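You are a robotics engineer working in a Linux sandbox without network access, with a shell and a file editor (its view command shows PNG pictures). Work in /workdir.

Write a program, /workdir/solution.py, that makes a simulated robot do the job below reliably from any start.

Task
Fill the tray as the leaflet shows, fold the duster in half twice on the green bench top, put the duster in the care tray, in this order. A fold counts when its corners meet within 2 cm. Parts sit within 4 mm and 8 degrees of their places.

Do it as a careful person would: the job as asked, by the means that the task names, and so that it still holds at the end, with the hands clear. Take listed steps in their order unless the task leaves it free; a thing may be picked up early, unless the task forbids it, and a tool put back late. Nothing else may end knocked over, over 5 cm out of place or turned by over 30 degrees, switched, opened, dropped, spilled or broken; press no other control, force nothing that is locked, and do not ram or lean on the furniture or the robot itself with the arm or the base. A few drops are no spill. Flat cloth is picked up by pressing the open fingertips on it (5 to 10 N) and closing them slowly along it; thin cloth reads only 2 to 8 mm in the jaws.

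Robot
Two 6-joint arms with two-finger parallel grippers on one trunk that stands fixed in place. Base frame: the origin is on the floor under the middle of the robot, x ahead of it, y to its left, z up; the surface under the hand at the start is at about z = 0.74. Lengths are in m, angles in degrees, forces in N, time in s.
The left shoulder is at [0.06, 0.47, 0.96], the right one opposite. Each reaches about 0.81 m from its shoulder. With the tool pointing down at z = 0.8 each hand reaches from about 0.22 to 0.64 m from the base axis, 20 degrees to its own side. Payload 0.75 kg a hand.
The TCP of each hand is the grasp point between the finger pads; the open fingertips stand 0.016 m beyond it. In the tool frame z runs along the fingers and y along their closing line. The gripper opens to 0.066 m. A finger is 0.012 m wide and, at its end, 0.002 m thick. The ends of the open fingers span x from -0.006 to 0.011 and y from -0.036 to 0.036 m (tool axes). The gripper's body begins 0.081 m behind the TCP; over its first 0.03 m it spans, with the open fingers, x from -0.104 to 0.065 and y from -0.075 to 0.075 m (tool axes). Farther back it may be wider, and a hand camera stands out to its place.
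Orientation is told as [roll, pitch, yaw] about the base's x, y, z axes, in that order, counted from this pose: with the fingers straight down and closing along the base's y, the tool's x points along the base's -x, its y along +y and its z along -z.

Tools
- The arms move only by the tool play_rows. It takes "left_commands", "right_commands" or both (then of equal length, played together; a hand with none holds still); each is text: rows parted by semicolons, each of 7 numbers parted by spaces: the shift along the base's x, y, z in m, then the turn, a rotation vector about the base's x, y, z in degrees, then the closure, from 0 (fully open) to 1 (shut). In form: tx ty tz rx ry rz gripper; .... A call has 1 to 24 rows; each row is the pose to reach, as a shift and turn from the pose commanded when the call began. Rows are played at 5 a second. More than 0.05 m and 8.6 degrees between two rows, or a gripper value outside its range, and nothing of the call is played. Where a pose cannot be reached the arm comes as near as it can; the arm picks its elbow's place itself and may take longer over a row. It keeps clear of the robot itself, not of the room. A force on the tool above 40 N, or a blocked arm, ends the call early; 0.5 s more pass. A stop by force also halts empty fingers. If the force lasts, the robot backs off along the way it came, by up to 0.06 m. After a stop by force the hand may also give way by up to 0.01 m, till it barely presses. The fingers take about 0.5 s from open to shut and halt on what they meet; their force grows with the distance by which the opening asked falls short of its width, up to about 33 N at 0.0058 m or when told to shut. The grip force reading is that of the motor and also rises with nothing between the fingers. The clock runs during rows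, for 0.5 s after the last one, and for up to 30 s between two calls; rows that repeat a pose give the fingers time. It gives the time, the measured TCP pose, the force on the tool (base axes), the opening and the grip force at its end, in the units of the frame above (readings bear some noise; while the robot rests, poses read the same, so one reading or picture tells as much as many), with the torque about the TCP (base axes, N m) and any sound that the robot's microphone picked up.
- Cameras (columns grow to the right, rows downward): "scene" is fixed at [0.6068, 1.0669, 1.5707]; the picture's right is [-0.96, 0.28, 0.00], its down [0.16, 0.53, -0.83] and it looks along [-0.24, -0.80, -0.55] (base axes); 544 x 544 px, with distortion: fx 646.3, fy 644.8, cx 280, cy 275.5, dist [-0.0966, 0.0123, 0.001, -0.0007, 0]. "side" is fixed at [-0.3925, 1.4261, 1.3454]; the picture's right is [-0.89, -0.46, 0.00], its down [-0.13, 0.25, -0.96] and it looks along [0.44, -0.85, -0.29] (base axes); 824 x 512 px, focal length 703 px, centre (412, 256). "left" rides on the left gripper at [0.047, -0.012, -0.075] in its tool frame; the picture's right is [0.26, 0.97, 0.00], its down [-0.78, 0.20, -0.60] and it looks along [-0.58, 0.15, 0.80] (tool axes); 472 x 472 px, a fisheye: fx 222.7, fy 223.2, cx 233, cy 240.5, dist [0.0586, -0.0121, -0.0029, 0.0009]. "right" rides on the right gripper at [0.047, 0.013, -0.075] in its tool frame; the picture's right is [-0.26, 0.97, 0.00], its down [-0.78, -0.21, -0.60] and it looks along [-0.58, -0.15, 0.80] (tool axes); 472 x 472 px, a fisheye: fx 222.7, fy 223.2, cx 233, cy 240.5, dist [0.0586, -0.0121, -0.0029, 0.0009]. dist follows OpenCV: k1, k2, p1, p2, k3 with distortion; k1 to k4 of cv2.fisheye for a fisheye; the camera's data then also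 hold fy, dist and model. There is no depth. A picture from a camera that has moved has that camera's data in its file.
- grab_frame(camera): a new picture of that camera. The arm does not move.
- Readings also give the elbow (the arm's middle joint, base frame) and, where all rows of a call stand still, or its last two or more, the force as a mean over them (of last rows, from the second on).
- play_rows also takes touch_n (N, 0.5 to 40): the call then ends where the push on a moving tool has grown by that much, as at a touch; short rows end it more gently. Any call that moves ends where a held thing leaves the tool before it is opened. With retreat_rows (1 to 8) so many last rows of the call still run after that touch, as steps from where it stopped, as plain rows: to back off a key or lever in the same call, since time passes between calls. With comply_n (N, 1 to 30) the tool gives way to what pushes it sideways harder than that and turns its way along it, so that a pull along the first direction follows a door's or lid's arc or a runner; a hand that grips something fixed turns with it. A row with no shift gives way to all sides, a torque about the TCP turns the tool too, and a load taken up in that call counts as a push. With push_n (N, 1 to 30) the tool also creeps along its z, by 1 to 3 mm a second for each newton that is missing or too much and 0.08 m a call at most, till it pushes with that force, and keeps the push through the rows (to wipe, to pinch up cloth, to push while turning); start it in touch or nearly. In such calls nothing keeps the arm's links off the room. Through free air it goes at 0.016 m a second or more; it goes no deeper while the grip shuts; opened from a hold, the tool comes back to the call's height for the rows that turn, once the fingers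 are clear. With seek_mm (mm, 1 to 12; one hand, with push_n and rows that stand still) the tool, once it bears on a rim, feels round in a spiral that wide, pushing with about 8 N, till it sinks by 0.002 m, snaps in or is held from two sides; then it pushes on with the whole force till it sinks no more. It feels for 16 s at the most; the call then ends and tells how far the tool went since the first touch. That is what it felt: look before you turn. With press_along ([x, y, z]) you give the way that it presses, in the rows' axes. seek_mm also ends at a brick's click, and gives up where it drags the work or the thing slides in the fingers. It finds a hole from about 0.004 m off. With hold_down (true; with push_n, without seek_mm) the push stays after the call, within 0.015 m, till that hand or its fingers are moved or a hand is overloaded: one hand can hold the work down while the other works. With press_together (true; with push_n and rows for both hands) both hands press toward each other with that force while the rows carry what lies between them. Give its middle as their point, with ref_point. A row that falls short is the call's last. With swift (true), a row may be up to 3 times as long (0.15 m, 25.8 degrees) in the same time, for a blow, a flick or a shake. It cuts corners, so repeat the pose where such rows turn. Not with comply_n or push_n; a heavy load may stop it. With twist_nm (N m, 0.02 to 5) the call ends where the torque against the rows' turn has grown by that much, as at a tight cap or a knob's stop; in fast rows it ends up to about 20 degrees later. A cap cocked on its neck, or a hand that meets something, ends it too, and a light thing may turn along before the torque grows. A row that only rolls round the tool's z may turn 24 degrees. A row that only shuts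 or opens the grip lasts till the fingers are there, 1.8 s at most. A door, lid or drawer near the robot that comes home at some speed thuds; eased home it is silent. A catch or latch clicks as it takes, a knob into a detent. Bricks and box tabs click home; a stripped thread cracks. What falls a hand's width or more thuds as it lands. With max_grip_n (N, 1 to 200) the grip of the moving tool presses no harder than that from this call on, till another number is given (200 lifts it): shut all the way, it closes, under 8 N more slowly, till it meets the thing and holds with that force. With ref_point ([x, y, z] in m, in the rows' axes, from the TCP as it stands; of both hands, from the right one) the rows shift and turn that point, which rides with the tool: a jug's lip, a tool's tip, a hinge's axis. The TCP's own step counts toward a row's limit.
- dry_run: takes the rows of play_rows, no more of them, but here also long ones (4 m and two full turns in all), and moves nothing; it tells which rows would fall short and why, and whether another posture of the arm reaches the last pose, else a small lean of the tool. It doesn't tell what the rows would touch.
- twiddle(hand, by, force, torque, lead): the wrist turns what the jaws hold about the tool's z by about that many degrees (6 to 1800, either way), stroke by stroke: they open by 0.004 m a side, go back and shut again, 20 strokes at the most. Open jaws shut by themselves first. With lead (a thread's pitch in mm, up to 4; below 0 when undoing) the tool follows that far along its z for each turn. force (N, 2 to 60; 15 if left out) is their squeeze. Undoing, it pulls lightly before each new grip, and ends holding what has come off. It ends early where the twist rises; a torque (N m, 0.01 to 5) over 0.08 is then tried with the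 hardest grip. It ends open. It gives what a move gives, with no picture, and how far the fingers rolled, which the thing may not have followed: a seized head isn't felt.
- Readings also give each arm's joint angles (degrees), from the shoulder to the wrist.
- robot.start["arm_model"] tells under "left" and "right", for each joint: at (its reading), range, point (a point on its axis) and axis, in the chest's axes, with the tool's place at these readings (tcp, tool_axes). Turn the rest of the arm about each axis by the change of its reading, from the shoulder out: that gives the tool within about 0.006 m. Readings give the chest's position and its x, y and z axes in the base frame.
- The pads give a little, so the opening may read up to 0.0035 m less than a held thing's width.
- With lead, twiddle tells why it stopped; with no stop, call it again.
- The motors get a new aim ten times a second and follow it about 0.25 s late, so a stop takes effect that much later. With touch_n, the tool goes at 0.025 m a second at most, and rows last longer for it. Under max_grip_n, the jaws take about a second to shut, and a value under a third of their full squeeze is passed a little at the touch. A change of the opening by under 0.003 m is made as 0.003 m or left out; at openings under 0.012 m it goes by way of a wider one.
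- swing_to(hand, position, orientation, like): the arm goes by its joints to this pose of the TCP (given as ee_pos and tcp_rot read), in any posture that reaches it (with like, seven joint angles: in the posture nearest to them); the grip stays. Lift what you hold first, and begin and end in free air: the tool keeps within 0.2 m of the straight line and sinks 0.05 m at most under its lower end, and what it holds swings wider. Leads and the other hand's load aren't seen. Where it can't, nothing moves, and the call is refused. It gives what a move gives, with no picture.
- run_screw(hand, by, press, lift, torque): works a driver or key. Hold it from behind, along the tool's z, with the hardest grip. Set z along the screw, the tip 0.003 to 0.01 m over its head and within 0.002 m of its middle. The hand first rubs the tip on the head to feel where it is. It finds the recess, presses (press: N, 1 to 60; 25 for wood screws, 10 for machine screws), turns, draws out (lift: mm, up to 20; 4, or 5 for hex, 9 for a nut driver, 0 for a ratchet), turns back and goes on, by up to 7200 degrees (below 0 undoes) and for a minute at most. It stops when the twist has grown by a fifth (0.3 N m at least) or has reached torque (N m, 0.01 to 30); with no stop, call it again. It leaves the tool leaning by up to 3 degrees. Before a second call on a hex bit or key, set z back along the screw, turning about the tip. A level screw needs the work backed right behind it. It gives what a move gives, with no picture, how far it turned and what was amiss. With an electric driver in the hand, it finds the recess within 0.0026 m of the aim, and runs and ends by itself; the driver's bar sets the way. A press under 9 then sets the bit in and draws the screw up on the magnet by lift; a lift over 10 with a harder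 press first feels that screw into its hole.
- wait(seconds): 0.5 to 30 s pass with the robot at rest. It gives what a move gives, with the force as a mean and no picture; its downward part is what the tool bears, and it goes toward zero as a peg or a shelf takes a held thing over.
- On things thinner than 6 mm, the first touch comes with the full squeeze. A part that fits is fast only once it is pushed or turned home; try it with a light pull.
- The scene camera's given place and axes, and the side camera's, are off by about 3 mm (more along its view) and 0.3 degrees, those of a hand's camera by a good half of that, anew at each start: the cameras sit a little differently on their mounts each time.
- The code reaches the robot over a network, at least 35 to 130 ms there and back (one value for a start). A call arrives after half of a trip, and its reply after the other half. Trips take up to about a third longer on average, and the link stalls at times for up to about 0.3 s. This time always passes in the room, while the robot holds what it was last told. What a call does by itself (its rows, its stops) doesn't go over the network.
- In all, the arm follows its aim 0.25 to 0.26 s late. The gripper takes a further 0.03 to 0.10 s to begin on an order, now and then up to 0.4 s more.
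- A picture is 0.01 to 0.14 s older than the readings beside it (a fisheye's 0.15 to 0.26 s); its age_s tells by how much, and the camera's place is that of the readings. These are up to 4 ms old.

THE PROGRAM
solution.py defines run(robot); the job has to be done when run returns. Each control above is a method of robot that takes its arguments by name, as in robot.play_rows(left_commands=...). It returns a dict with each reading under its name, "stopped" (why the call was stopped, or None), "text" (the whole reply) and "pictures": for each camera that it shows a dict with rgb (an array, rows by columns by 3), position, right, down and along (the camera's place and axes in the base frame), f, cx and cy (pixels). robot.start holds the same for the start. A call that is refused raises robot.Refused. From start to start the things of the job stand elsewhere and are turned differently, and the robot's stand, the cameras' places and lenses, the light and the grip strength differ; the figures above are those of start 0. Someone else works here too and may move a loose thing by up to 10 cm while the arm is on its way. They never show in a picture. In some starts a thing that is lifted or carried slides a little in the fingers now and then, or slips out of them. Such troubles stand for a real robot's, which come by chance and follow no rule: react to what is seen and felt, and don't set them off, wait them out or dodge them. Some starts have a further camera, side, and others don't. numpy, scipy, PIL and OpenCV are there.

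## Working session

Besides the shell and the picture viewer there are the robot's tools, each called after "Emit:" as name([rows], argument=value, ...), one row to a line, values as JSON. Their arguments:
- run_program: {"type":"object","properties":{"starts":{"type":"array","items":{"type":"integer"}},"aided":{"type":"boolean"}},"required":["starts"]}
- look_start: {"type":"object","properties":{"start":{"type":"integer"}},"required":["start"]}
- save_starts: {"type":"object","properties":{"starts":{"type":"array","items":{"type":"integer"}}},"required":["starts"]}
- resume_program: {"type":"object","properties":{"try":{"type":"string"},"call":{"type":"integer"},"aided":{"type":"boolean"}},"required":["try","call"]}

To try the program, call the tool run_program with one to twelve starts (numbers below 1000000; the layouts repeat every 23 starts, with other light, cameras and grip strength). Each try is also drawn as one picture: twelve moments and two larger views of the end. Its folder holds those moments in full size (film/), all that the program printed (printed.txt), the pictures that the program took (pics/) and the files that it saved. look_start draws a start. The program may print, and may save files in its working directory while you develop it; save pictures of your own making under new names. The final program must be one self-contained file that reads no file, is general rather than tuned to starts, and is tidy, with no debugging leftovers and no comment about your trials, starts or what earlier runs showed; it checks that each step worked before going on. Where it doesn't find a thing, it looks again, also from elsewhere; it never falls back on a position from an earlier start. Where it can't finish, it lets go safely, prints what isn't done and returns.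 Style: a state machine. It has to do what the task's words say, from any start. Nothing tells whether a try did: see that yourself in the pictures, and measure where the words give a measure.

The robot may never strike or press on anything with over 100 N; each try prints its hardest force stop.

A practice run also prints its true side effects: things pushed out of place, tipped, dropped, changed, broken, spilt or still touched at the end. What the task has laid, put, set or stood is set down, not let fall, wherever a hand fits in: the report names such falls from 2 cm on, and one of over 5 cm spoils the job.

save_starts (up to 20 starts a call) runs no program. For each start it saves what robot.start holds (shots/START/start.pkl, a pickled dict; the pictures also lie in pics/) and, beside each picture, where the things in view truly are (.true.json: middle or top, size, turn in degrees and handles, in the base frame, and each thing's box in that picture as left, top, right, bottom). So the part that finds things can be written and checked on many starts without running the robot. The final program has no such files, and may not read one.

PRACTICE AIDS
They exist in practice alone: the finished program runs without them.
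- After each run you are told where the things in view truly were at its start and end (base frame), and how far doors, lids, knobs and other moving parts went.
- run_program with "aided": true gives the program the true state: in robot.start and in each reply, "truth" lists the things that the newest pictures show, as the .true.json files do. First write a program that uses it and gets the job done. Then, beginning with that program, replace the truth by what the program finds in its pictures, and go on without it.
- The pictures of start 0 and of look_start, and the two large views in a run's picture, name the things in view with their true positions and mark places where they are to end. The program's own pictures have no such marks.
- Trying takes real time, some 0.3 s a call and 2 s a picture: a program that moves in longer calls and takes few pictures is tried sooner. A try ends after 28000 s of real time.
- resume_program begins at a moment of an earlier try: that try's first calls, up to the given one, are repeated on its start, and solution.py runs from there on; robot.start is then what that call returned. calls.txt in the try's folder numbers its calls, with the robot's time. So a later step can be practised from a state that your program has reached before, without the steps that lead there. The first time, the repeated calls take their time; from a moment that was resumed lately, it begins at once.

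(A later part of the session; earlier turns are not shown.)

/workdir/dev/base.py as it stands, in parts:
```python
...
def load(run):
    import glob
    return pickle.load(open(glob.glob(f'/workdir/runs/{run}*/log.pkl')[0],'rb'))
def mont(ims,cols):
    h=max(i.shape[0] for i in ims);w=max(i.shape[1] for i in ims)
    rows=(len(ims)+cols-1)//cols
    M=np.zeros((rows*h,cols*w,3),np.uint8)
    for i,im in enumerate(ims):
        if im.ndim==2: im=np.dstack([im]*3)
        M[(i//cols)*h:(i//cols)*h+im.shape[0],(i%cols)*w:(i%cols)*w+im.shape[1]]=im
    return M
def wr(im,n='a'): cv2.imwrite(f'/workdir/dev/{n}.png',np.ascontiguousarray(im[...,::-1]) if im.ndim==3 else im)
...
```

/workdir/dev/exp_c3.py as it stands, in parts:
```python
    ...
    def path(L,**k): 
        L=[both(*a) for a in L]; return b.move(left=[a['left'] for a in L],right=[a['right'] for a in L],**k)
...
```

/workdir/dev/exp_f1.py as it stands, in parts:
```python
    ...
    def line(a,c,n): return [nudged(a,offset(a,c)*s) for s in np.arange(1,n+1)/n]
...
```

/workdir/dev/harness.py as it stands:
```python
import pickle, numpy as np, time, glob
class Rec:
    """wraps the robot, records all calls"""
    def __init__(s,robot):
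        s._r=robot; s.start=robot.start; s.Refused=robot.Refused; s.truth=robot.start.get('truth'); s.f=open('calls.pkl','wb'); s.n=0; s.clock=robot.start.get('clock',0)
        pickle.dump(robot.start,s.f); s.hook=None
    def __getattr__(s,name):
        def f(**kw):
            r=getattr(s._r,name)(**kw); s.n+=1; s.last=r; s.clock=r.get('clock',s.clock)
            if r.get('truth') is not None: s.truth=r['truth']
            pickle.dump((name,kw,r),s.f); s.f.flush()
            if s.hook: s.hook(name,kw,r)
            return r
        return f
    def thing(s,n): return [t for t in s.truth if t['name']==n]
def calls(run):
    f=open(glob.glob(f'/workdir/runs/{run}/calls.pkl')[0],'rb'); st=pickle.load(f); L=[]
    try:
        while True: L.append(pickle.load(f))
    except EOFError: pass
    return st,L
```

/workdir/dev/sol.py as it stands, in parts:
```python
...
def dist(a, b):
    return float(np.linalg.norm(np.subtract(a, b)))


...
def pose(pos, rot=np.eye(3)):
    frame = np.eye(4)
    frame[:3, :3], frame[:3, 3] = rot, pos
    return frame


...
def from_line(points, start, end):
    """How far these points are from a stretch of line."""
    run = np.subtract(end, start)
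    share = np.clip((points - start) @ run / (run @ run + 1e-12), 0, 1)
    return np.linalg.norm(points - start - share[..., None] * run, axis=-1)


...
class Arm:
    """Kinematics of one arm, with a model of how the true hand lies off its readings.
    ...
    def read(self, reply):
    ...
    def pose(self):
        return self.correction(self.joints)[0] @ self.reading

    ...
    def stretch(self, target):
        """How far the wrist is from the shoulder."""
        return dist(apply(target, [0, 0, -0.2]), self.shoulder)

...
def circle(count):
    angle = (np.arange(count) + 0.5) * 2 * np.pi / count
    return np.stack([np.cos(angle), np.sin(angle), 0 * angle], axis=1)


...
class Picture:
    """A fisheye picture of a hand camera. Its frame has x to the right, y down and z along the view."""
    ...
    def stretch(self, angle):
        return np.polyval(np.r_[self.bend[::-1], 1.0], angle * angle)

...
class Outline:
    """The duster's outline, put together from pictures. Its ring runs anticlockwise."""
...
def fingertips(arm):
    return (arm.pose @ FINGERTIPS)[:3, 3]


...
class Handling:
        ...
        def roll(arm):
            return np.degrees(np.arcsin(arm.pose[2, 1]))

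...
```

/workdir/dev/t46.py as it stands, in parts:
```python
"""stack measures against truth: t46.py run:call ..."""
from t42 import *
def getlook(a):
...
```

View /workdir/runs/082_start6/film.png

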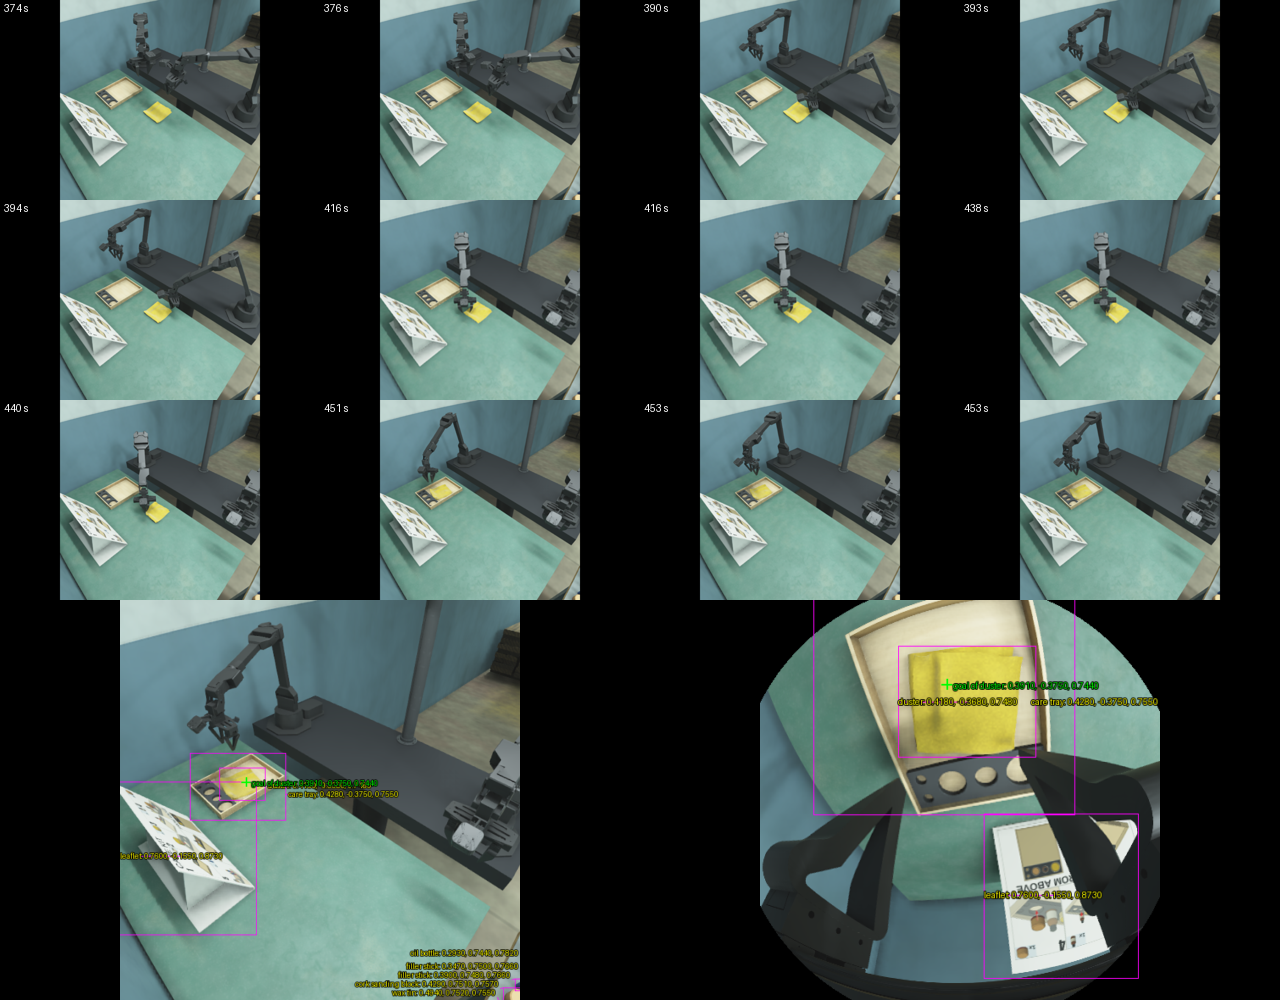

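```bash
cd /workdir/dev; cat t47.py; grep -n "SETBACK\|stop" ../runs/080_start{1,2,4,5,7,18,20,22}/log.txt | cut -c1-230; python t47.py 080_start22 316 326; python t47.py 080_start22 575 585
```

```text
from data import *
import sys
st,L=calls(sys.argv[1]); arms={h:Arm(h,st) for h in('left','right')}
for h,(e,c) in pickle.load(open(f'/workdir/runs/{sys.argv[1]}/cal.pkl','rb')).items(): arms[h].errors,arms[h].camera_shift=e,c
np.set_printoptions(precision=1,suppress=True)
for i,(n,k,r) in enumerate(L):
    if 'left_ee_pos' in r:
        for a in arms.values(): a.read(r)
    if int(sys.argv[2])<=i+1<=int(sys.argv[3]) and n=='play_rows':
        print(i+1,{q:v for q,v in k.items() if 'comm' not in q and q!='press_along'},*['| %s n%d %s w%.1f F%s'%(h[0],k[h+'_commands'].count(';')+1,(fingertips(a)*1e3).round(),a.width*1e3,a.force) for h,a in arms.items() if h+'_commands' in k],(r['stopped'] or '')[:90])
../runs/080_start1/log.txt:11:78 136 SETBACK the fingers missed the duster
../runs/080_start1/log.txt:19:102 177 SETBACK the fingers missed the duster
../runs/080_start1/log.txt:86:245 440 SETBACK left hand out of reach, approached as far as the arm can: row 1 (row 1: joint 2 at its end (1 is at the shoulder); short by 0.018 m and 0.0 degrees)
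../runs/080_start1/log.txt:97:258 466      stop stopped in row 2 (left hand): the held thing left the tool; the commanded pose is now the measured one
../runs/080_start1/log.txt:98:258 466 SETBACK the fingers missed the duster
../runs/080_start1/log.txt:141:358 663      stop stopped in row 3 (right hand): the force on the tool changed by as much as was asked; the commanded pose now l
../runs/080_start2/log.txt:3:54 100      stop stopped in row 15 (left hand): the force on the tool passed its limit at 40 N (the readings are from after the
../runs/080_start2/log.txt:4:59 109      stop stopped in row 15 (left hand): the force on the tool passed its limit at 40 N (the readings are from after the
../runs/080_start2/log.txt:22:97 178 SETBACK the fingers missed the duster
../runs/080_start2/log.txt:56:162 303      stop stopped in row 7 (left hand): the force on the tool changed by as much as was asked; the commanded pose now li
../runs/080_start2/log.txt:57:163 304      stop stopped in row 3 (right hand): the force on the tool changed by as much as was asked; the commanded pose now l
../runs/080_start2/log.txt:58:164 306      stop stopped in row 3 (right hand): the force on the tool changed by as much as was asked; the commanded pose now l
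../runs/080_start2/log.txt:59:165 307      stop stopped in row 4 (left hand): the force on the tool changed by as much as was asked; the commanded pose now li
../runs/080_start2/log.txt:60:166 308      stop stopped in row 3 (right hand): the force on the tool changed by as much as was asked; the commanded pose now l
../runs/080_start2/log.txt:89:229 415      stop stopped in row 5 (left hand): the held thing left the tool; the commanded pose is now the measured one
../runs/080_start2/log.txt:207:474 835      stop stopped in row 5 (right hand): the held thing left the tool; the commanded pose is now the measured one
../runs/080_start2/log.txt:208:475 836      stop stopped in row 1 (left hand): the held thing left the tool; the commanded pose is now the measured one
../runs/080_start2/log.txt:212:480 845      stop stopped in row 5 (left hand): the force on the tool changed by as much as was asked; the commanded pose now li
../runs/080_start2/log.txt:213:481 846      stop stopped in row 3 (right hand): the force on the tool changed by as much as was asked; the commanded pose now l
../runs/080_start2/log.txt:214:482 848      stop stopped in row 3 (right hand): the force on the tool changed by as much as was asked; the commanded pose now l
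../runs/080_start2/log.txt:215:483 849      stop stopped in row 3 (right hand): the force on the tool changed by as much as was asked; the commanded pose now l
../runs/080_start2/log.txt:216:484 850      stop stopped in row 3 (left hand): the force on the tool changed by as much as was asked; the commanded pose now li
../runs/080_start2/log.txt:232:511 896      stop stopped in row 12 (right hand): the held thing left the tool; the commanded pose is now the measured one
../runs/080_start2/log.txt:233:511 896 SETBACK stopped in row 12 (right hand): the held thing left the tool; the commanded pose is now the measured one
../runs/080_start4/log.txt:3:54 100      stop stopped in row 16 (left hand): the force on the tool passed its limit at 50 N (the readings are from after the
../runs/080_start4/log.txt:4:59 110      stop stopped in row 16 (left hand): the force on the tool passed its limit at 40 N (the readings are from after the
../runs/080_start4/log.txt:39:140 262      stop stopped in row 4 (right hand): the force on the tool changed by as much as was asked; the commanded pose now l
../runs/080_start4/log.txt:40:141 263      stop stopped in row 3 (left hand): the force on the tool changed by as much as was asked; the commanded pose now li
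../runs/080_start4/log.txt:41:142 264      stop stopped in row 3 (left hand): the force on the tool changed by as much as was asked; the commanded pose now li
../runs/080_start4/log.txt:42:143 266      stop stopped in row 3 (left hand): the force on the tool changed by as much as was asked; the commanded pose now li
../runs/080_start4/log.txt:43:144 267      stop stopped in row 3 (left hand): the force on the tool changed by as much as was asked; the commanded pose now li
../runs/080_start4/log.txt:88:232 431      stop stopped in row 4 (left hand): the force on the tool changed by as much as was asked; the commanded pose now li
../runs/080_start4/log.txt:89:233 432      stop stopped in row 3 (left hand): the force on the tool changed by as much as was asked; the commanded pose now li
../runs/080_start4/log.txt:90:234 434      stop stopped in row 3 (left hand): the force on the tool changed by as much as was asked; the commanded pose now li
../runs/080_start4/log.txt:91:235 435      stop stopped in row 3 (left hand): the force on the tool changed by as much as was asked; the commanded pose now li
../runs/080_start4/log.txt:92:236 436      stop stopped in row 3 (right hand): the force on the tool changed by as much as was asked; the commanded pose now l
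../runs/080_start4/log.txt:142:336 635      stop stopped in row 5 (left hand): the force on the tool changed by as much as was asked; the commanded pose now li
../runs/080_start4/log.txt:143:337 636      stop stopped in row 3 (left hand): the force on the tool changed by as much as was asked; the commanded pose now li
../runs/080_start4/log.txt:144:338 638      stop stopped in row 4 (left hand): the force on the tool changed by as much as was asked; the commanded pose now li
../runs/080_start4/log.txt:145:339 639      stop stopped in row 4 (left hand): the force on the tool changed by as much as was asked; the commanded pose now li
../runs/080_start4/log.txt:146:340 640      stop stopped in row 3 (left hand): the force on the tool changed by as much as was asked; the commanded pose now li
../runs/080_start4/log.txt:155:358 673      stop stopped in row 4 (left hand): the held thing left the tool; the commanded pose is now the measured one
../runs/080_start4/log.txt:183:411 776      stop stopped in row 6 (left hand): the force on the tool changed by as much as was asked; the commanded pose now li
../runs/080_start4/log.txt:184:412 777      stop stopped in row 3 (left hand): the force on the tool changed by as much as was asked; the commanded pose now li
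../runs/080_start4/log.txt:185:413 778      stop stopped in row 3 (left hand): the force on the tool changed by as much as was asked; the commanded pose now li
../runs/080_start4/log.txt:186:414 780      stop stopped in row 3 (left hand): the force on the tool changed by as much as was asked; the commanded pose now li
../runs/080_start4/log.txt:187:415 781      stop stopped in row 4 (left hand): the force on the tool changed by as much as was asked; the commanded pose now li
../runs/080_start5/log.txt:24:98 185      stop stopped in row 5 (left hand): the force on the tool changed by as much as was asked; the commanded pose now li
../runs/080_start5/log.txt:25:99 187      stop stopped in row 3 (left hand): the force on the tool changed by as much as was asked; the commanded pose now li
../runs/080_start5/log.txt:26:100 188      stop stopped in row 3 (right hand): the force on the tool changed by as much as was asked; the commanded pose now l
../runs/080_start5/log.txt:27:101 189      stop stopped in row 3 (left hand): the force on the tool changed by as much as was asked; the commanded pose now li
../runs/080_start5/log.txt:28:102 191      stop stopped in row 4 (right hand): the force on the tool changed by as much as was asked; the commanded pose now l
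../runs/080_start5/log.txt:98:241 453 SETBACK the fingers missed the duster
../runs/080_start5/log.txt:141:327 629      stop stopped in row 5 (right hand): the force on the tool changed by as much as was asked; the commanded pose now l
../runs/080_start5/log.txt:142:328 630      stop stopped in row 3 (right hand): the force on the tool changed by as much as was asked; the commanded pose now l
../runs/080_start5/log.txt:143:329 631      stop stopped in row 3 (right hand): the force on the tool changed by as much as was asked; the commanded pose now l
../runs/080_start5/log.txt:144:330 633      stop stopped in row 3 (right hand): the force on the tool changed by as much as was asked; the commanded pose now l
../runs/080_start5/log.txt:145:331 634      stop stopped in row 4 (right hand): the force on the tool changed by as much as was asked; the commanded pose now l
../runs/080_start5/log.txt:172:390 738      stop stopped in row 3 (left hand): the force on the tool changed by as much as was asked; the commanded pose now li
../runs/080_start5/log.txt:173:391 740      stop stopped in row 3 (right hand): the force on the tool changed by as much as was asked; the commanded pose now l
../runs/080_start5/log.txt:174:392 741      stop stopped in row 3 (right hand): the force on the tool changed by as much as was asked; the commanded pose now l
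../runs/080_start5/log.txt:175:393 742      stop stopped in row 3 (right hand): the force on the tool changed by as much as was asked; the commanded pose now l
../runs/080_start5/log.txt:176:394 744      stop stopped in row 3 (left hand): the force on the tool changed by as much as was asked; the commanded pose now li
../runs/080_start5/log.txt:223:491 911 SETBACK left hand out of reach, approached as far as the arm can: row 1 (row 1: joint 2 at its end (1 is at the shoulder); short by 0.011 m and 0.0 degrees)
../runs/080_start7/log.txt:3:41 66      stop stopped in row 7 (left hand): the held thing left the tool; the commanded pose is now the measured one
../runs/080_start7/log.txt:4:49 83      stop stopped in row 7 (left hand): the held thing left the tool; the commanded pose is now the measured one
../runs/080_start7/log.txt:12:79 136      stop stopped in row 3 (left hand): the held thing left the tool; the commanded pose is now the measured one
../runs/080_start7/log.txt:13:80 137      stop stopped in row 1 (left hand): the held thing left the tool; the commanded pose is now the measured one
../runs/080_start7/log.txt:28:109 196      stop stopped in row 8 (left hand): the force on the tool changed by as much as was asked; the commanded pose now li
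../runs/080_start7/log.txt:29:110 198      stop stopped in row 3 (right hand): the force on the tool changed by as much as was asked; the commanded pose now l
../runs/080_start7/log.txt:30:111 199      stop stopped in row 4 (left hand): the force on the tool changed by as much as was asked; the commanded pose now li
../runs/080_start7/log.txt:31:112 200      stop stopped in row 3 (right hand): the force on the tool changed by as much as was asked; the commanded pose now l
../runs/080_start7/log.txt:32:113 202      stop stopped in row 3 (right hand): the force on the tool changed by as much as was asked; the commanded pose now l
../runs/080_start7/log.txt:65:180 330      stop stopped in row 5 (left hand): the held thing left the tool; the commanded pose is now the measured one
../runs/080_start7/log.txt:69:185 340      stop stopped in row 4 (left hand): the force on the tool changed by as much as was asked; the commanded pose now li
../runs/080_start7/log.txt:70:186 341      stop stopped in row 3 (right hand): the force on the tool changed by as much as was asked; the commanded pose now l
../runs/080_start7/log.txt:71:187 343      stop stopped in row 3 (right hand): the force on the tool changed by as much as was asked; the commanded pose now l
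../runs/080_start7/log.txt:72:188 344      stop stopped in row 3 (right hand): the force on the tool changed by as much as was asked; the commanded pose now l
../runs/080_start7/log.txt:73:189 345      stop stopped in row 3 (left hand): the force on the tool changed by as much as was asked; the commanded pose now li
../runs/080_start7/log.txt:120:288 518      stop stopped in row 5 (left hand): the held thing left the tool; the commanded pose is now the measured one
../runs/080_start7/log.txt:132:313 560 SETBACK right hand out of reach, approached as far as the arm can: row 2 (row 2: joint 2 at its end (1 is at the shoulder); short by 0.025 m and 0.0 degrees)
../runs/080_start7/log.txt:171:405 714      stop stopped in row 5 (left hand): the force on the tool changed by as much as was asked; the commanded pose now li
../runs/080_start7/log.txt:172:406 716      stop stopped in row 3 (right hand): the force on the tool changed by as much as was asked; the commanded pose now l
../runs/080_start7/log.txt:173:407 717      stop stopped in row 3 (right hand): the force on the tool changed by as much as was asked; the commanded pose now l
../runs/080_start7/log.txt:174:408 718      stop stopped in row 3 (right hand): the force on the tool changed by as much as was asked; the commanded pose now l
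../runs/080_start7/log.txt:175:409 719      stop stopped in row 3 (right hand): the force on the tool changed by as much as was asked; the commanded pose now l
../runs/080_start7/log.txt:200:469 827      stop stopped in row 2 (left hand): the held thing left the tool; the commanded pose is now the measured one
../runs/080_start7/log.txt:201:469 827 SETBACK the fingers missed the duster
../runs/080_start7/log.txt:213:493 866      stop stopped in row 4 (left hand): the force on the tool changed by as much as was asked; the commanded pose now li
../runs/080_start7/log.txt:214:494 867      stop stopped in row 4 (right hand): the force on the tool changed by as much as was asked; the commanded pose now l
../runs/080_start7/log.txt:215:495 869      stop stopped in row 4 (right hand): the force on the tool changed by as much as was asked; the commanded pose now l
../runs/080_start7/log.txt:216:496 870      stop stopped in row 4 (right hand): the force on the tool changed by as much as was asked; the commanded pose now l
../runs/080_start7/log.txt:217:497 871      stop stopped in row 4 (right hand): the force on the tool changed by as much as was asked; the commanded pose now l
../runs/080_start7/log.txt:231:520 912      stop stopped in row 4 (left hand): the force on the tool changed by as much as was asked; the commanded pose now li
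../runs/080_start7/log.txt:232:521 914      stop stopped in row 3 (right hand): the force on the tool changed by as much as was asked; the commanded pose now l
../runs/080_start7/log.txt:233:522 915      stop stopped in row 3 (right hand): the force on the tool changed by as much as was asked; the commanded pose now l
../runs/080_start7/log.txt:234:523 916      stop stopped in row 3 (right hand): the force on the tool changed by as much as was asked; the commanded pose now l
../runs/080_start7/log.txt:235:524 918      stop stopped in row 3 (right hand): the force on the tool changed by as much as was asked; the commanded pose now l
../runs/080_start18/log.txt:24:106 204      stop stopped in row 6 (left hand): the force on the tool changed by as much as was asked; the commanded pose now li
../runs/080_start18/log.txt:25:107 205      stop stopped in row 3 (right hand): the force on the tool changed by as much as was asked; the commanded pose now l
../runs/080_start18/log.txt:26:108 207      stop stopped in row 3 (right hand): the force on the tool changed by as much as was asked; the commanded pose now l
../runs/080_start18/log.txt:27:109 208      stop stopped in row 3 (right hand): the force on the tool changed by as much as was asked; the commanded pose now l
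../runs/080_start18/log.txt:28:110 209      stop stopped in row 3 (right hand): the force on the tool changed by as much as was asked; the commanded pose now l
../runs/080_start18/log.txt:42:139 266      stop stopped in row 6 (right hand): the force on the tool changed by as much as was asked; the commanded pose now l
../runs/080_start18/log.txt:43:140 267      stop stopped in row 3 (right hand): the force on the tool changed by as much as was asked; the commanded pose now l
../runs/080_start18/log.txt:44:141 269      stop stopped in row 3 (right hand): the force on the tool changed by as much as was asked; the commanded pose now l
../runs/080_start18/log.txt:45:142 270      stop stopped in row 3 (right hand): the force on the tool changed by as much as was asked; the commanded pose now l
../runs/080_start18/log.txt:46:143 271      stop stopped in row 3 (right hand): the force on the tool changed by as much as was asked; the commanded pose now l
../runs/080_start18/log.txt:50:150 284 SETBACK right hand out of reach, approached as far as the arm can: row 2 (row 2: the arm is stretched; short by 0.008 m and 0.0 degrees)
../runs/080_start18/log.txt:58:170 324      stop stopped in row 2 (right hand): the held thing left the tool; the commanded pose is now the measured one
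../runs/080_start18/log.txt:59:170 324 SETBACK the fingers missed the duster
../runs/080_start18/log.txt:102:268 518      stop stopped in row 3 (left hand): the force on the tool changed by as much as was asked; the commanded pose now li
../runs/080_start18/log.txt:103:269 519      stop stopped in row 3 (right hand): the force on the tool changed by as much as was asked; the commanded pose now l
../runs/080_start18/log.txt:104:270 520      stop stopped in row 3 (right hand): the force on the tool changed by as much as was asked; the commanded pose now l
../runs/080_start18/log.txt:105:271 522      stop stopped in row 3 (right hand): the force on the tool changed by as much as was asked; the commanded pose now l
../runs/080_start18/log.txt:106:272 523      stop stopped in row 3 (right hand): the force on the tool changed by as much as was asked; the commanded pose now l
../runs/080_start18/log.txt:151:374 700      stop stopped in row 3 (left hand): the force on the tool changed by as much as was asked; the commanded pose now li
../runs/080_start18/log.txt:152:375 701      stop stopped in row 3 (right hand): the force on the tool changed by as much as was asked; the commanded pose now l
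../runs/080_start18/log.txt:153:376 702      stop stopped in row 3 (right hand): the force on the tool changed by as much as was asked; the commanded pose now l
../runs/080_start18/log.txt:154:377 704      stop stopped in row 3 (right hand): the force on the tool changed by as much as was asked; the commanded pose now l
../runs/080_start18/log.txt:155:378 705      stop stopped in row 3 (right hand): the force on the tool changed by as much as was asked; the commanded pose now l
../runs/080_start18/log.txt:159:386 720 SETBACK right hand out of reach, approached as far as the arm can: row 2 (row 2: the arm is stretched; short by 0.012 m and 0.0 degrees)
../runs/080_start20/log.txt:10:70 125      stop stopped in row 5 (left hand): the held thing left the tool; the commanded pose is now the measured one
../runs/080_start20/log.txt:74:217 408      stop stopped in row 2 (right hand): the force on the tool changed by as much as was asked; the commanded pose now l
../runs/080_start20/log.txt:121:321 587      stop stopped in row 4 (left hand): the held thing left the tool; the commanded pose is now the measured one
../runs/080_start20/log.txt:136:348 641      stop stopped in row 7 (left hand): the force on the tool changed by as much as was asked; the commanded pose now li
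../runs/080_start20/log.txt:137:349 642      stop stopped in row 3 (left hand): the force on the tool changed by as much as was asked; the commanded pose now li
../runs/080_start20/log.txt:138:350 644      stop stopped in row 4 (left hand): the force on the tool changed by as much as was asked; the commanded pose now li
../runs/080_start20/log.txt:139:351 645      stop stopped in row 3 (left hand): the force on the tool changed by as much as was asked; the commanded pose now li
../runs/080_start20/log.txt:140:352 646      stop stopped in row 3 (right hand): the force on the tool changed by as much as was asked; the commanded pose now l
../runs/080_start20/log.txt:144:359 659 SETBACK left hand out of reach, approached as far as the arm can: row 2 (row 2: the arm is stretched; short by 0.009 m and 0.0 degrees)
../runs/080_start20/log.txt:165:411 749      stop stopped in row 7 (left hand): the force on the tool changed by as much as was asked; the commanded pose now li
../runs/080_start20/log.txt:166:412 750      stop stopped in row 3 (right hand): the force on the tool changed by as much as was asked; the commanded pose now l
../runs/080_start20/log.txt:167:413 752      stop stopped in row 3 (right hand): the force on the tool changed by as much as was asked; the commanded pose now l
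../runs/080_start20/log.txt:168:414 753      stop stopped in row 3 (right hand): the force on the tool changed by as much as was asked; the commanded pose now l
../runs/080_start20/log.txt:169:415 754      stop stopped in row 3 (right hand): the force on the tool changed by as much as was asked; the commanded pose now l
../runs/080_start20/log.txt:183:442 807      stop stopped in row 3 (left hand): the force on the tool changed by as much as was asked; the commanded pose now li
../runs/080_start20/log.txt:184:443 808      stop stopped in row 3 (left hand): the force on the tool changed by as much as was asked; the commanded pose now li
../runs/080_start20/log.txt:185:444 809      stop stopped in row 3 (right hand): the force on the tool changed by as much as was asked; the commanded pose now l
../runs/080_start20/log.txt:186:445 811      stop stopped in row 3 (right hand): the force on the tool changed by as much as was asked; the commanded pose now l
../runs/080_start20/log.txt:187:446 812      stop stopped in row 3 (left hand): the force on the tool changed by as much as was asked; the commanded pose now li
../runs/080_start22/log.txt:22:110 202      stop stopped in row 2 (right hand): the held thing left the tool; the commanded pose is now the measured one
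../runs/080_start22/log.txt:23:110 202 SETBACK the fingers missed the duster
../runs/080_start22/log.txt:32:130 232      stop stopped in row 5 (left hand): the held thing left the tool; the commanded pose is now the measured one
../runs/080_start22/log.txt:36:135 242      stop stopped in row 6 (left hand): the force on the tool changed by as much as was asked; the commanded pose now li
../runs/080_start22/log.txt:37:136 243      stop stopped in row 4 (left hand): the force on the tool changed by as much as was asked; the commanded pose now li
../runs/080_start22/log.txt:38:137 244      stop stopped in row 4 (left hand): the force on the tool changed by as much as was asked; the commanded pose now li
../runs/080_start22/log.txt:39:138 246      stop stopped in row 4 (left hand): the force on the tool changed by as much as was asked; the commanded pose now li
../runs/080_start22/log.txt:40:139 247      stop stopped in row 4 (left hand): the force on the tool changed by as much as was asked; the commanded pose now li
../runs/080_start22/log.txt:132:322 579      stop stopped in row 5 (left hand): the force on the tool passed its limit at 40 N (the readings are from after the 
../runs/080_start22/log.txt:133:322 579 SETBACK stopped in row 5 (left hand): the force on the tool passed its limit at 40 N (the readings are from after the stop); the commanded pose is now the mea
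../runs/080_start22/log.txt:150:365 653      stop stopped in row 3 (left hand): the held thing left the tool; the commanded pose is now the measured one
../runs/080_start22/log.txt:174:415 749      stop stopped in row 5 (left hand): the force on the tool changed by as much as was asked; the commanded pose now li
../runs/080_start22/log.txt:175:416 750      stop stopped in row 3 (left hand): the force on the tool changed by as much as was asked; the commanded pose now li
../runs/080_start22/log.txt:176:417 752      stop stopped in row 3 (left hand): the force on the tool changed by as much as was asked; the commanded pose now li
../runs/080_start22/log.txt:177:418 753      stop stopped in row 3 (left hand): the force on the tool changed by as much as was asked; the commanded pose now li
../runs/080_start22/log.txt:178:419 755      stop stopped in row 3 (left hand): the force on the tool changed by as much as was asked; the commanded pose now li
../runs/080_start22/log.txt:192:446 804      stop stopped in row 6 (left hand): the force on the tool changed by as much as was asked; the commanded pose now li
../runs/080_start22/log.txt:193:447 806      stop stopped in row 3 (left hand): the force on the tool changed by as much as was asked; the commanded pose now li
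../runs/080_start22/log.txt:194:448 807      stop stopped in row 4 (left hand): the force on the tool changed by as much as was asked; the commanded pose now li
../runs/080_start22/log.txt:195:449 808      stop stopped in row 4 (left hand): the force on the tool changed by as much as was asked; the commanded pose now li
../runs/080_start22/log.txt:196:450 810      stop stopped in row 3 (left hand): the force on the tool changed by as much as was asked; the commanded pose now li
../runs/080_start22/log.txt:207:470 845      stop stopped in row 5 (left hand): the held thing left the tool; the commanded pose is now the measured one
../runs/080_start22/log.txt:262:581 1038      stop stopped in row 5 (left hand): the force on the tool passed its limit at 40 N (the readings are from after the 
../runs/080_start22/log.txt:263:581 1038 SETBACK stopped in row 5 (left hand): the force on the tool passed its limit at 40 N (the readings are from after the stop); the commanded pose is now the mea
317 {} | l n24 [366.  53. 768.] w3.0 F[-3.1  2.3  1.6] | r n24 [366. -53. 766.] w2.5 F[-2.1 -1.4  0.9] 
318 {} | l n4 [400.  51. 754.] w3.0 F[-3.4  2.9  3.1] | r n4 [399. -49. 753.] w2.5 F[-3.7 -1.7  5.1] 
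320 {} | l n3 [401.  52. 752.] w22.0 F[-3.5  2.9  0.7] | r n3 [400. -50. 751.] w21.3 F[-0.4 -0.1  3.2] 
321 {} | l n5 [449.  49. 869.] w22.0 F[-15.5  11.6   3.5] | r n5 [436. -53. 812.] w21.5 F[ 0.5  0.7 -0.8] 
322 {} | l n10 [399.  85. 752.] w47.3 F[-2.1  2.3  1. ] | r n10 [426. -69. 889.] w46.7 F[-2.1 -2.8 -0.7] stopped in row 5 (left hand): the force on the tool passed its limit at 40 N (the readings
323 {} | l n3 [410.  81. 761.] w65.8 F[ 8.2 -6.2  8.3] | r n3 [427. -68. 890.] w65.8 F[-1.7 -1.5  0.7] 
324 {} | l n5 [400.  90. 850.] w65.8 F[ 0.2 -0.1 -1.5] | r n5 [427. -68. 890.] w65.8 F[-1.4 -1.   0.9] 
325 {} | l n9 [ 359.  114. 1010.] w65.8 F[ 2.3 -3.   0.7] | r n9 [ 354. -117.  995.] w65.8 F[ 1.7  1.5 -0.4] 
576 {} | l n24 [366.  56. 768.] w2.5 F[-3.3  2.7  0.6] | r n24 [368. -57. 766.] w2.5 F[-2.8 -1.7  1.2] 
577 {} | l n4 [401.  54. 752.] w2.7 F[-3.7  1.8  2.4] | r n4 [402. -58. 750.] w2.5 F[-3.1 -1.   1.5] 
579 {} | l n3 [401.  56. 752.] w21.7 F[-2.9  2.8  0.1] | r n3 [401. -57. 751.] w21.0 F[-3.5 -3.1  4. ] 
580 {} | l n5 [449.  54. 861.] w21.7 F[-12.6   9.5   3.3] | r n5 [438. -58. 813.] w21.5 F[-0.8  0.1 -0.5] 
581 {} | l n10 [398.  88. 740.] w46.7 F[ 3.9 -2.  -1. ] | r n10 [426. -73. 885.] w47.5 F[-2.1 -2.4 -0.5] stopped in row 5 (left hand): the force on the tool passed its limit at 40 N (the readings
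582 {} | l n3 [402.  80. 761.] w63.5 F[-3.6  2.6 18. ] | r n3 [428. -71. 887.] w65.5 F[-3.1 -2.2  0.7] 
583 {} | l n5 [399.  90. 848.] w65.5 F[ 1.1 -1.  -1. ] | r n5 [428. -71. 887.] w65.5 F[-1.2 -0.8  0.3] 
584 {} | l n9 [ 360.  115. 1011.] w65.5 F[ 1.7 -1.9  1.7] | r n9 [ 356. -117.  995.] w65.5 F[1.9 1.9 0.7] 
```

```bash
cd /workdir/dev; cat > t50.py <<'E'
from data import *
import sys
st,L=calls(sys.argv[1]); arms={h:Arm(h,st) for h in('left','right')}
for h,(e,c) in pickle.load(open(f'/workdir/runs/{sys.argv[1]}/cal.pkl','rb')).items(): arms[h].errors,arms[h].camera_shift=e,c
np.set_printoptions(precision=0,suppress=True,linewidth=200)
print(arms['left'].range.ravel())
for i,(n,k,r) in enumerate(L):
    if 'left_ee_pos' in r:
        for a in arms.values(): a.read(r)
    if int(sys.argv[2])<=i+1<=int(sys.argv[3]) and n=='play_rows':
        print(i+1,*['| %s %s j%s str%.0f z%s'%(h[0],(fingertips(a)*1e3).round(),a.joints,a.stretch(a.pose)*1e3,a.pose[:3,2]*100) for h,a in arms.items() if h+'_commands' in k],(r['stopped'] or '')[:30],[str(v)[:150] for q,v in r.items() if 'reach' in q])
E
python t50.py 080_start22 316 325; python t50.py 080_start1 240 247; python t50.py 080_start12 298 303; python t50.py 080_start7 310 314;  python t50.py 080_start18 147 151; python t50.py 080_start20 356 360
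```

```text
[-175.  175. -104.   70.    2.  178. -175.  175. -105.  126. -175.  175.]
317 | l [366.  53. 768.] j[ 40.  55.  66.  41.  72. -63.] str536 z[-52. -39. -76.] | r [366. -53. 766.] j[ 36.  51.  80.  53.  66. -70.] str499 z[-44.  60. -67.]  []
318 | l [400.  51. 754.] j[ 38.  63.  52.  40.  78. -60.] str565 z[-52. -40. -76.] | r [399. -49. 753.] j[ 34.  58.  68.  51.  70. -67.] str530 z[-45.  60. -66.]  []
320 | l [401.  52. 752.] j[ 38.  63.  52.  40.  78. -61.] str566 z[-52. -39. -76.] | r [400. -50. 751.] j[ 34.  58.  68.  50.  70. -67.] str531 z[-45.  60. -66.]  []
321 | l [449.  49. 869.] j[ 35.  64.  27.  38.  95. -49.] str599 z[-46. -41. -78.] | r [436. -53. 812.] j[ 32.  58.  55.  47.  81. -57.] str560 z[-47.  59. -66.]  []
322 | l [399.  85. 752.] j[ 37.  60.  56.  33.  79. -54.] str558 z[-51. -28. -81.] | r [426. -69. 889.] j[ 34.  41.  66.  38.  77. -52.] str536 z[-34.  53. -78.] stopped in row 5 (left hand):  []
323 | l [410.  81. 761.] j[ 36.  60.  54.  34.  80. -55.] str563 z[-50. -31. -81.] | r [427. -68. 890.] j[ 33.  42.  66.  38.  77. -53.] str537 z[-34.  53. -77.]  []
324 | l [400.  90. 850.] j[ 37.  52.  53.  33.  91. -47.] str565 z[-54. -27. -80.] | r [427. -68. 890.] j[ 33.  42.  66.  38.  77. -53.] str537 z[-34.  53. -77.]  []
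325 | l [ 359.  114. 1010.] j[ 51.  10.  85.   1.  65. -34.] str483 z[ 18. -21. -96.] | r [ 354. -117.  995.] j[ 50.  10.  88.  -3.  68. -26.] str474 z[ 17.  20. -96.]  []
[-175.  175. -104.   70.    2.  178. -175.  175. -105.  126. -175.  175.]
240 | l [427.  60. 770.] j[ 36.  60.  52.  35.  81. -59.] str568 z[-44. -39. -81.] | r [426. -60. 769.] j[ 31.  58.  63.  53.  75. -66.] str545 z[-44.  60. -67.]  []
241 | l [461.  60. 747.] j[ 35.  62.  50.  30.  74. -62.] str573 z[-31. -39. -87.] | r [459. -60. 750.] j[ 29.  64.  53.  50.  76. -66.] str566 z[-40.  60. -70.]  []
243 | l [459.  60. 747.] j[ 36.  62.  50.  31.  74. -62.] str572 z[-31. -39. -87.] | r [461. -60. 749.] j[ 29.  64.  53.  50.  75. -66.] str566 z[-39.  60. -70.]  []
244 | l [500.  59. 828.] j[ 33.  71.  16.  29.  96. -52.] str606 z[-30. -39. -87.] | r [501. -58. 812.] j[ 28.  71.  27.  48.  90. -51.] str600 z[-40.  60. -70.]  []
245 | l [500.  59. 830.] j[ 33.  71.  15.  29.  96. -51.] str606 z[-30. -39. -87.] | r [503. -56. 845.] j[ 28.  70.  21.  48.  94. -47.] str603 z[-39.  60. -70.]  ['row 1 (row 1: joint 2 at its end (1 is at the shoulder); short by 0.018 m and 0.0 degrees)']
246 | l [500.  59. 831.] j[ 33.  71.  15.  29.  96. -51.] str606 z[-30. -39. -87.] | r [504. -56. 847.] j[ 28.  70.  21.  48.  94. -47.] str604 z[-39.  60. -70.]  []
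247 | l [496.  61. 839.] j[ 33.  70.  17.  29.  97. -51.] str606 z[-32. -38. -87.] | r [502. -58. 876.] j[ 28.  70.  17.  48.  98. -43.] str605 z[-40.  59. -70.]  ['row 2 (row 2: joint 2 at its end (1 is at the shoulder); short by 0.02 m and 0.0 degrees)']
[-175.  175. -104.   70.    2.  178. -175.  175. -105.  126. -175.  175.]
298 | l [367.  55. 770.] j[ 41.  54.  67.  38.  71. -64.] str537 z[-52. -39. -76.] | r [369. -58. 768.] j[ 34.  50.  79.  54.  68. -72.] str501 z[-45.  59. -67.]  []
299 | l [402.  54. 751.] j[ 39.  62.  53.  37.  77. -61.] str568 z[-52. -39. -76.] | r [404. -57. 752.] j[ 32.  58.  68.  52.  72. -70.] str532 z[-45.  59. -67.]  []
301 | l [402.  54. 751.] j[ 39.  63.  53.  37.  77. -61.] str568 z[-52. -39. -76.] | r [404. -57. 752.] j[ 32.  58.  68.  52.  72. -70.] str532 z[-45.  59. -67.]  []
302 | l [440.  62. 815.] j[ 36.  67.  32.  35.  93. -52.] str598 z[-53. -37. -76.] | r [441. -57. 812.] j[ 30.  58.  54.  49.  83. -59.] str562 z[-47.  59. -66.]  []
303 | l [ 362.  116. 1009.] j[ 52.  10.  86.  -3.  64. -34.] str483 z[ 18. -21. -96.] | r [ 367. -114. 1012.] j[ 49.  11.  84.  -1.  72. -31.] str488 z[ 18.  20. -96.]  []
[-175.  175. -104.   70.    2.  178. -175.  175. -105.  126. -175.  175.]
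310 | l [ 325. -114.  741.] j[66. 59. 55. -4. 45.  6.] str564 z[ 20. -32. -92.] | r [561. -78. 742.] j[38. 69. 32.  1. 68.  0.] str599 z[ 16.  11. -98.]  []
311 | l [ 325. -114.  740.] j[67. 59. 55. -4. 45.  7.] str563 z[ 20. -32. -92.] | r [563. -77. 743.] j[38. 70. 30.  1. 69.  0.] str600 z[ 16.  11. -98.]  ['row 3 (row 3: joint 2 at its end (1 is at the shoulder); short by 0.001 m and 0.0 degrees)']
312 | l [ 284. -114.  768.] j[70. 55. 57. -3. 51.  7.] str561 z[ 16. -28. -95.] | r [571. -97. 773.] j[36. 69. 26.  1. 77.  0.] str604 z[ 13.   7. -99.]  []
313 | l [ 285. -118.  843.] j[70. 50. 51. -3. 61.  7.] str571 z[ 16. -28. -95.] | r [573. -96. 830.] j[36. 69. 16.  1. 86. -0.] str608 z[ 15.   8. -99.]  ['row 2 (row 2: joint 2 at its end (1 is at the shoulder); short by 0.025 m and 0.0 degrees)']
314 | l [ 285. -119.  848.] j[70. 50. 50. -3. 62.  6.] str572 z[ 16. -28. -95.] | r [574. -95. 835.] j[36. 69. 14.  1. 87. -0.] str608 z[ 15.   9. -98.]  []
[-175.  175. -104.   70.    2.  178. -175.  175. -105.  126. -175.  175.]
147 | l [504. 178. 742.] j[ 35.  51.  69.  -2.  60. -56.] str534 z[   0.    0. -100.] | r [505. -90. 743.] j[ 39.  61.  48.   5.  69. -50.] str575 z[   1.    8. -100.]  []
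148 | l [529. 178. 742.] j[ 33.  55.  60.  -2.  64. -58.] str553 z[   1.   -0. -100.] | r [526. -90. 742.] j[ 38.  67.  36.   5.  76. -50.] str591 z[   2.    8. -100.]  []
149 | l [525. 187. 778.] j[ 33.  52.  59.  -2.  70. -58.] str555 z[  -3.    2. -100.] | r [ 524. -100.  774.] j[ 37.  65.  33.   5.  83. -50.] str594 z[  -2.    4. -100.]  []
150 | l [527. 184. 845.] j[ 33.  48.  54.  -2.  80. -58.] str567 z[  -3.    2. -100.] | r [529. -96. 843.] j[ 37.  67.  15.   5.  98. -49.] str604 z[  -1.    5. -100.]  ['row 2 (row 2: the arm is stretched; short by 0.008 m and 0.0 degrees)']
151 | l [527. 183. 846.] j[ 33.  48.  54.  -2.  80. -58.] str567 z[  -3.    2. -100.] | r [530. -95. 857.] j[ 37.  66.  14.   5.  98. -49.] str604 z[   0.    7. -100.]  []
[-175.  175. -104.   70.    2.  178. -175.  175. -105.  126. -175.  175.]
356 | l [552. 132. 744.] j[ 32.  61.  47.   9.  66. -64.] str576 z[  1. -18. -98.] | r [ 551. -126.  750.] j[ 32.  60.  49.  10.  62. -47.] str573 z[  5.  17. -98.]  []
357 | l [574. 131. 743.] j[ 31.  68.  35.   8.  71. -63.] str593 z[  2. -18. -98.] | r [ 574. -133.  744.] j[ 30.  65.  39.  11.  67. -47.] str588 z[  5.  18. -98.]  []
358 | l [571. 142. 773.] j[ 31.  67.  30.   8.  80. -63.] str598 z[ -3. -15. -99.] | r [ 570. -143.  774.] j[ 30.  63.  38.  10.  73. -47.] str590 z[  1.  15. -99.]  []
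359 | l [576. 139. 855.] j[ 31.  66.  16.   8.  93. -61.] str606 z[ -0. -17. -99.] | r [ 579. -139.  867.] j[ 30.  61.  24.  10.  87. -44.] str602 z[  5.  17. -98.]  ['row 2 (row 2: the arm is stretched; short by 0.009 m and 0.0 degrees)']
360 | l [575. 140. 847.] j[ 31.  66.  17.   8.  92. -61.] str605 z[ -1. -16. -99.] | r [ 576. -140.  859.] j[ 30.  62.  24.  10.  87. -45.] str602 z[  3.  16. -99.]  []
```

```bash
cd /workdir/dev; cat > t51.py <<'E'
"""collects all twice folded looks -> stacks.pkl"""
from t42 import *
import glob,re
out=[]
for d in sorted(glob.glob('/workdir/runs/0[678]*')):
    if not os.path.exists(d+'/cal.pkl') or not os.path.exists(d+'/log.txt') or int(os.path.basename(d)[:3])<int(sys.argv[1]): continue
    ns=[]
    for l in open(d+'/log.txt'):
        w=l.split()
        if len(w)>4 and w[2]=='look' and w[3]=='area' and 'GAPS' in l:
            g=[int(x) for x in re.findall(r'\d\d:(\d+)',l.split('GAPS')[1])]
            if len(g)==6 and max(g)<60 and 0.22<float(w[4])<0.33: ns.append(int(w[0]))
    if not ns: continue
    run=os.path.basename(d); st,L=calls(run)
    if 'arm_model' not in st: continue
    arms={h:Arm(h,st) for h in('left','right')}
    for h,(e,c) in pickle.load(open(d+'/cal.pkl','rb')).items(): arms[h].errors,arms[h].camera_shift=e,c
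    pics=[]
    for i,(name,k,rep) in enumerate(L):
        if 'left_ee_pos' in rep:
            for x in arms.values(): x.read(rep)
        if (i+1 in ns or i+2 in ns) and name=='grab_frame' and k['camera']!='scene':
            pics.append(Picture(rep['pictures'][k['camera']],arms[k['camera']]))
            if i+1 in ns:
                c=np.array([t for t in rep['truth'] if t['name']=='duster'][0]['own_corners']); o=Outline(pics[-2:]); o1=Outline(pics[-2:-1]); pics=[]
                for q in (o,o1): q.mask=q.known=None
                out.append(('%ss%s:%d'%(run[:3],run.split('start')[1],i),o,o1,c))
pickle.dump(out,open('stacks.pkl','wb')); print(len(out),[o[0] for o in out])
E
sed -i 's/^from t42 import \*/from t42 import *\nimport os/' t51.py; time python t51.py 68
```

```text
56 ['068s12:241', '068s13:180', '068s14:220', '068s15:315', '068s17:306', '068s18:253', '068s19:214', '068s7:262', '079s1:300', '079s12:236', '079s16:300', '079s18:295', '079s21:231', '079s21:245', '079s21:272', '079s21:299', '079s6:261', '079s7:244', '080s1:249', '080s1:262', '080s1:482', '080s1:493', '080s1:505', '080s1:516', '080s1:527', '080s1:538', '080s12:304', '080s18:468', '080s18:480', '080s18:491', '080s18:502', '080s18:513', '080s18:525', '080s2:386', '080s2:397', '080s2:409', '080s2:420', '080s2:431', '080s22:326', '080s22:585', '080s5:230', '080s5:245', '080s5:495', '080s5:506', '080s5:518', '080s5:529', '080s5:542', '080s5:553', '080s6:204', '080s6:215', '080s6:226', '080s6:237', '080s6:249', '080s6:260', '081s6:2', '081s6:21']
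real	0m6.485s
user	0m5.677s
sys	0m0.933s
```

```bash
cd /workdir/dev; cat > t52.py <<'E'
from t42 import *
from base import mont,wr
S=pickle.load(open('stacks.pkl','rb'))
skip=('079s21:245','079s21:272','079s21:299','080s1:262','080s1:493','080s1:516','080s1:527','080s1:538','080s18:480','080s18:491','080s18:513','080s18:525','080s2:397','080s2:420','080s2:431','080s5:245','080s5:506','080s5:518','080s5:529','080s5:542','080s5:553','080s6:215','080s6:226','080s6:237','080s6:249','080s6:260','081s6:2')
def notch(o,corner):
    hull=np.sort(cv2.convexHull(o.ring.astype(np.float32),returnPoints=False)[:,0]); out=[]
    for a,b in zip(hull,np.roll(hull,-1)):
        part=np.roll(o.ring,-a,axis=0)[:(b-a)%len(o.ring)+1]
        d=from_line(part,part[0],part[-1]).max()
        if d>0.0012 and min(dist(part[0],corner[:2]),dist(part[-1],corner[:2]))<0.035: out.append((d,part[0],part[-1]))
    return out
ims=[]
for n,o,o1,c in S:
    if n in skip: continue
    G=np.linalg.norm(c[:,None]-c,axis=2).max(); m=o.middle
    corner=min(o.corners,key=lambda q:dist(q,c.mean(0)))
    f=lambda q:(int(130-(q[1]-m[1])*1150),int(130-(q[0]-m[0])*1150)); im=np.full((260,260,3),255,np.uint8)
    cv2.polylines(im,[np.array([f(q) for q in o.ring])],True,(0,0,0),1)
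    for q in c: cv2.circle(im,f(q),2,(255,0,0),-1)
    N=notch(o,corner)
    for d,a,b in N: cv2.line(im,f(a),f(b),(0,160,0),1)
    cv2.putText(im,'%s G%.0f'%(n,G*1e3),(60,110),0,0.45,(0,0,255),1)
    cv2.putText(im,' '.join('%.1f/%.0f'%(d*1e3,dist(a,b)*1e3) for d,a,b in N),(60,130),0,0.45,(0,128,0),1)
    ims.append(im)
wr(mont(ims,6))
E
python t52.py
```

```text
(no output)
```

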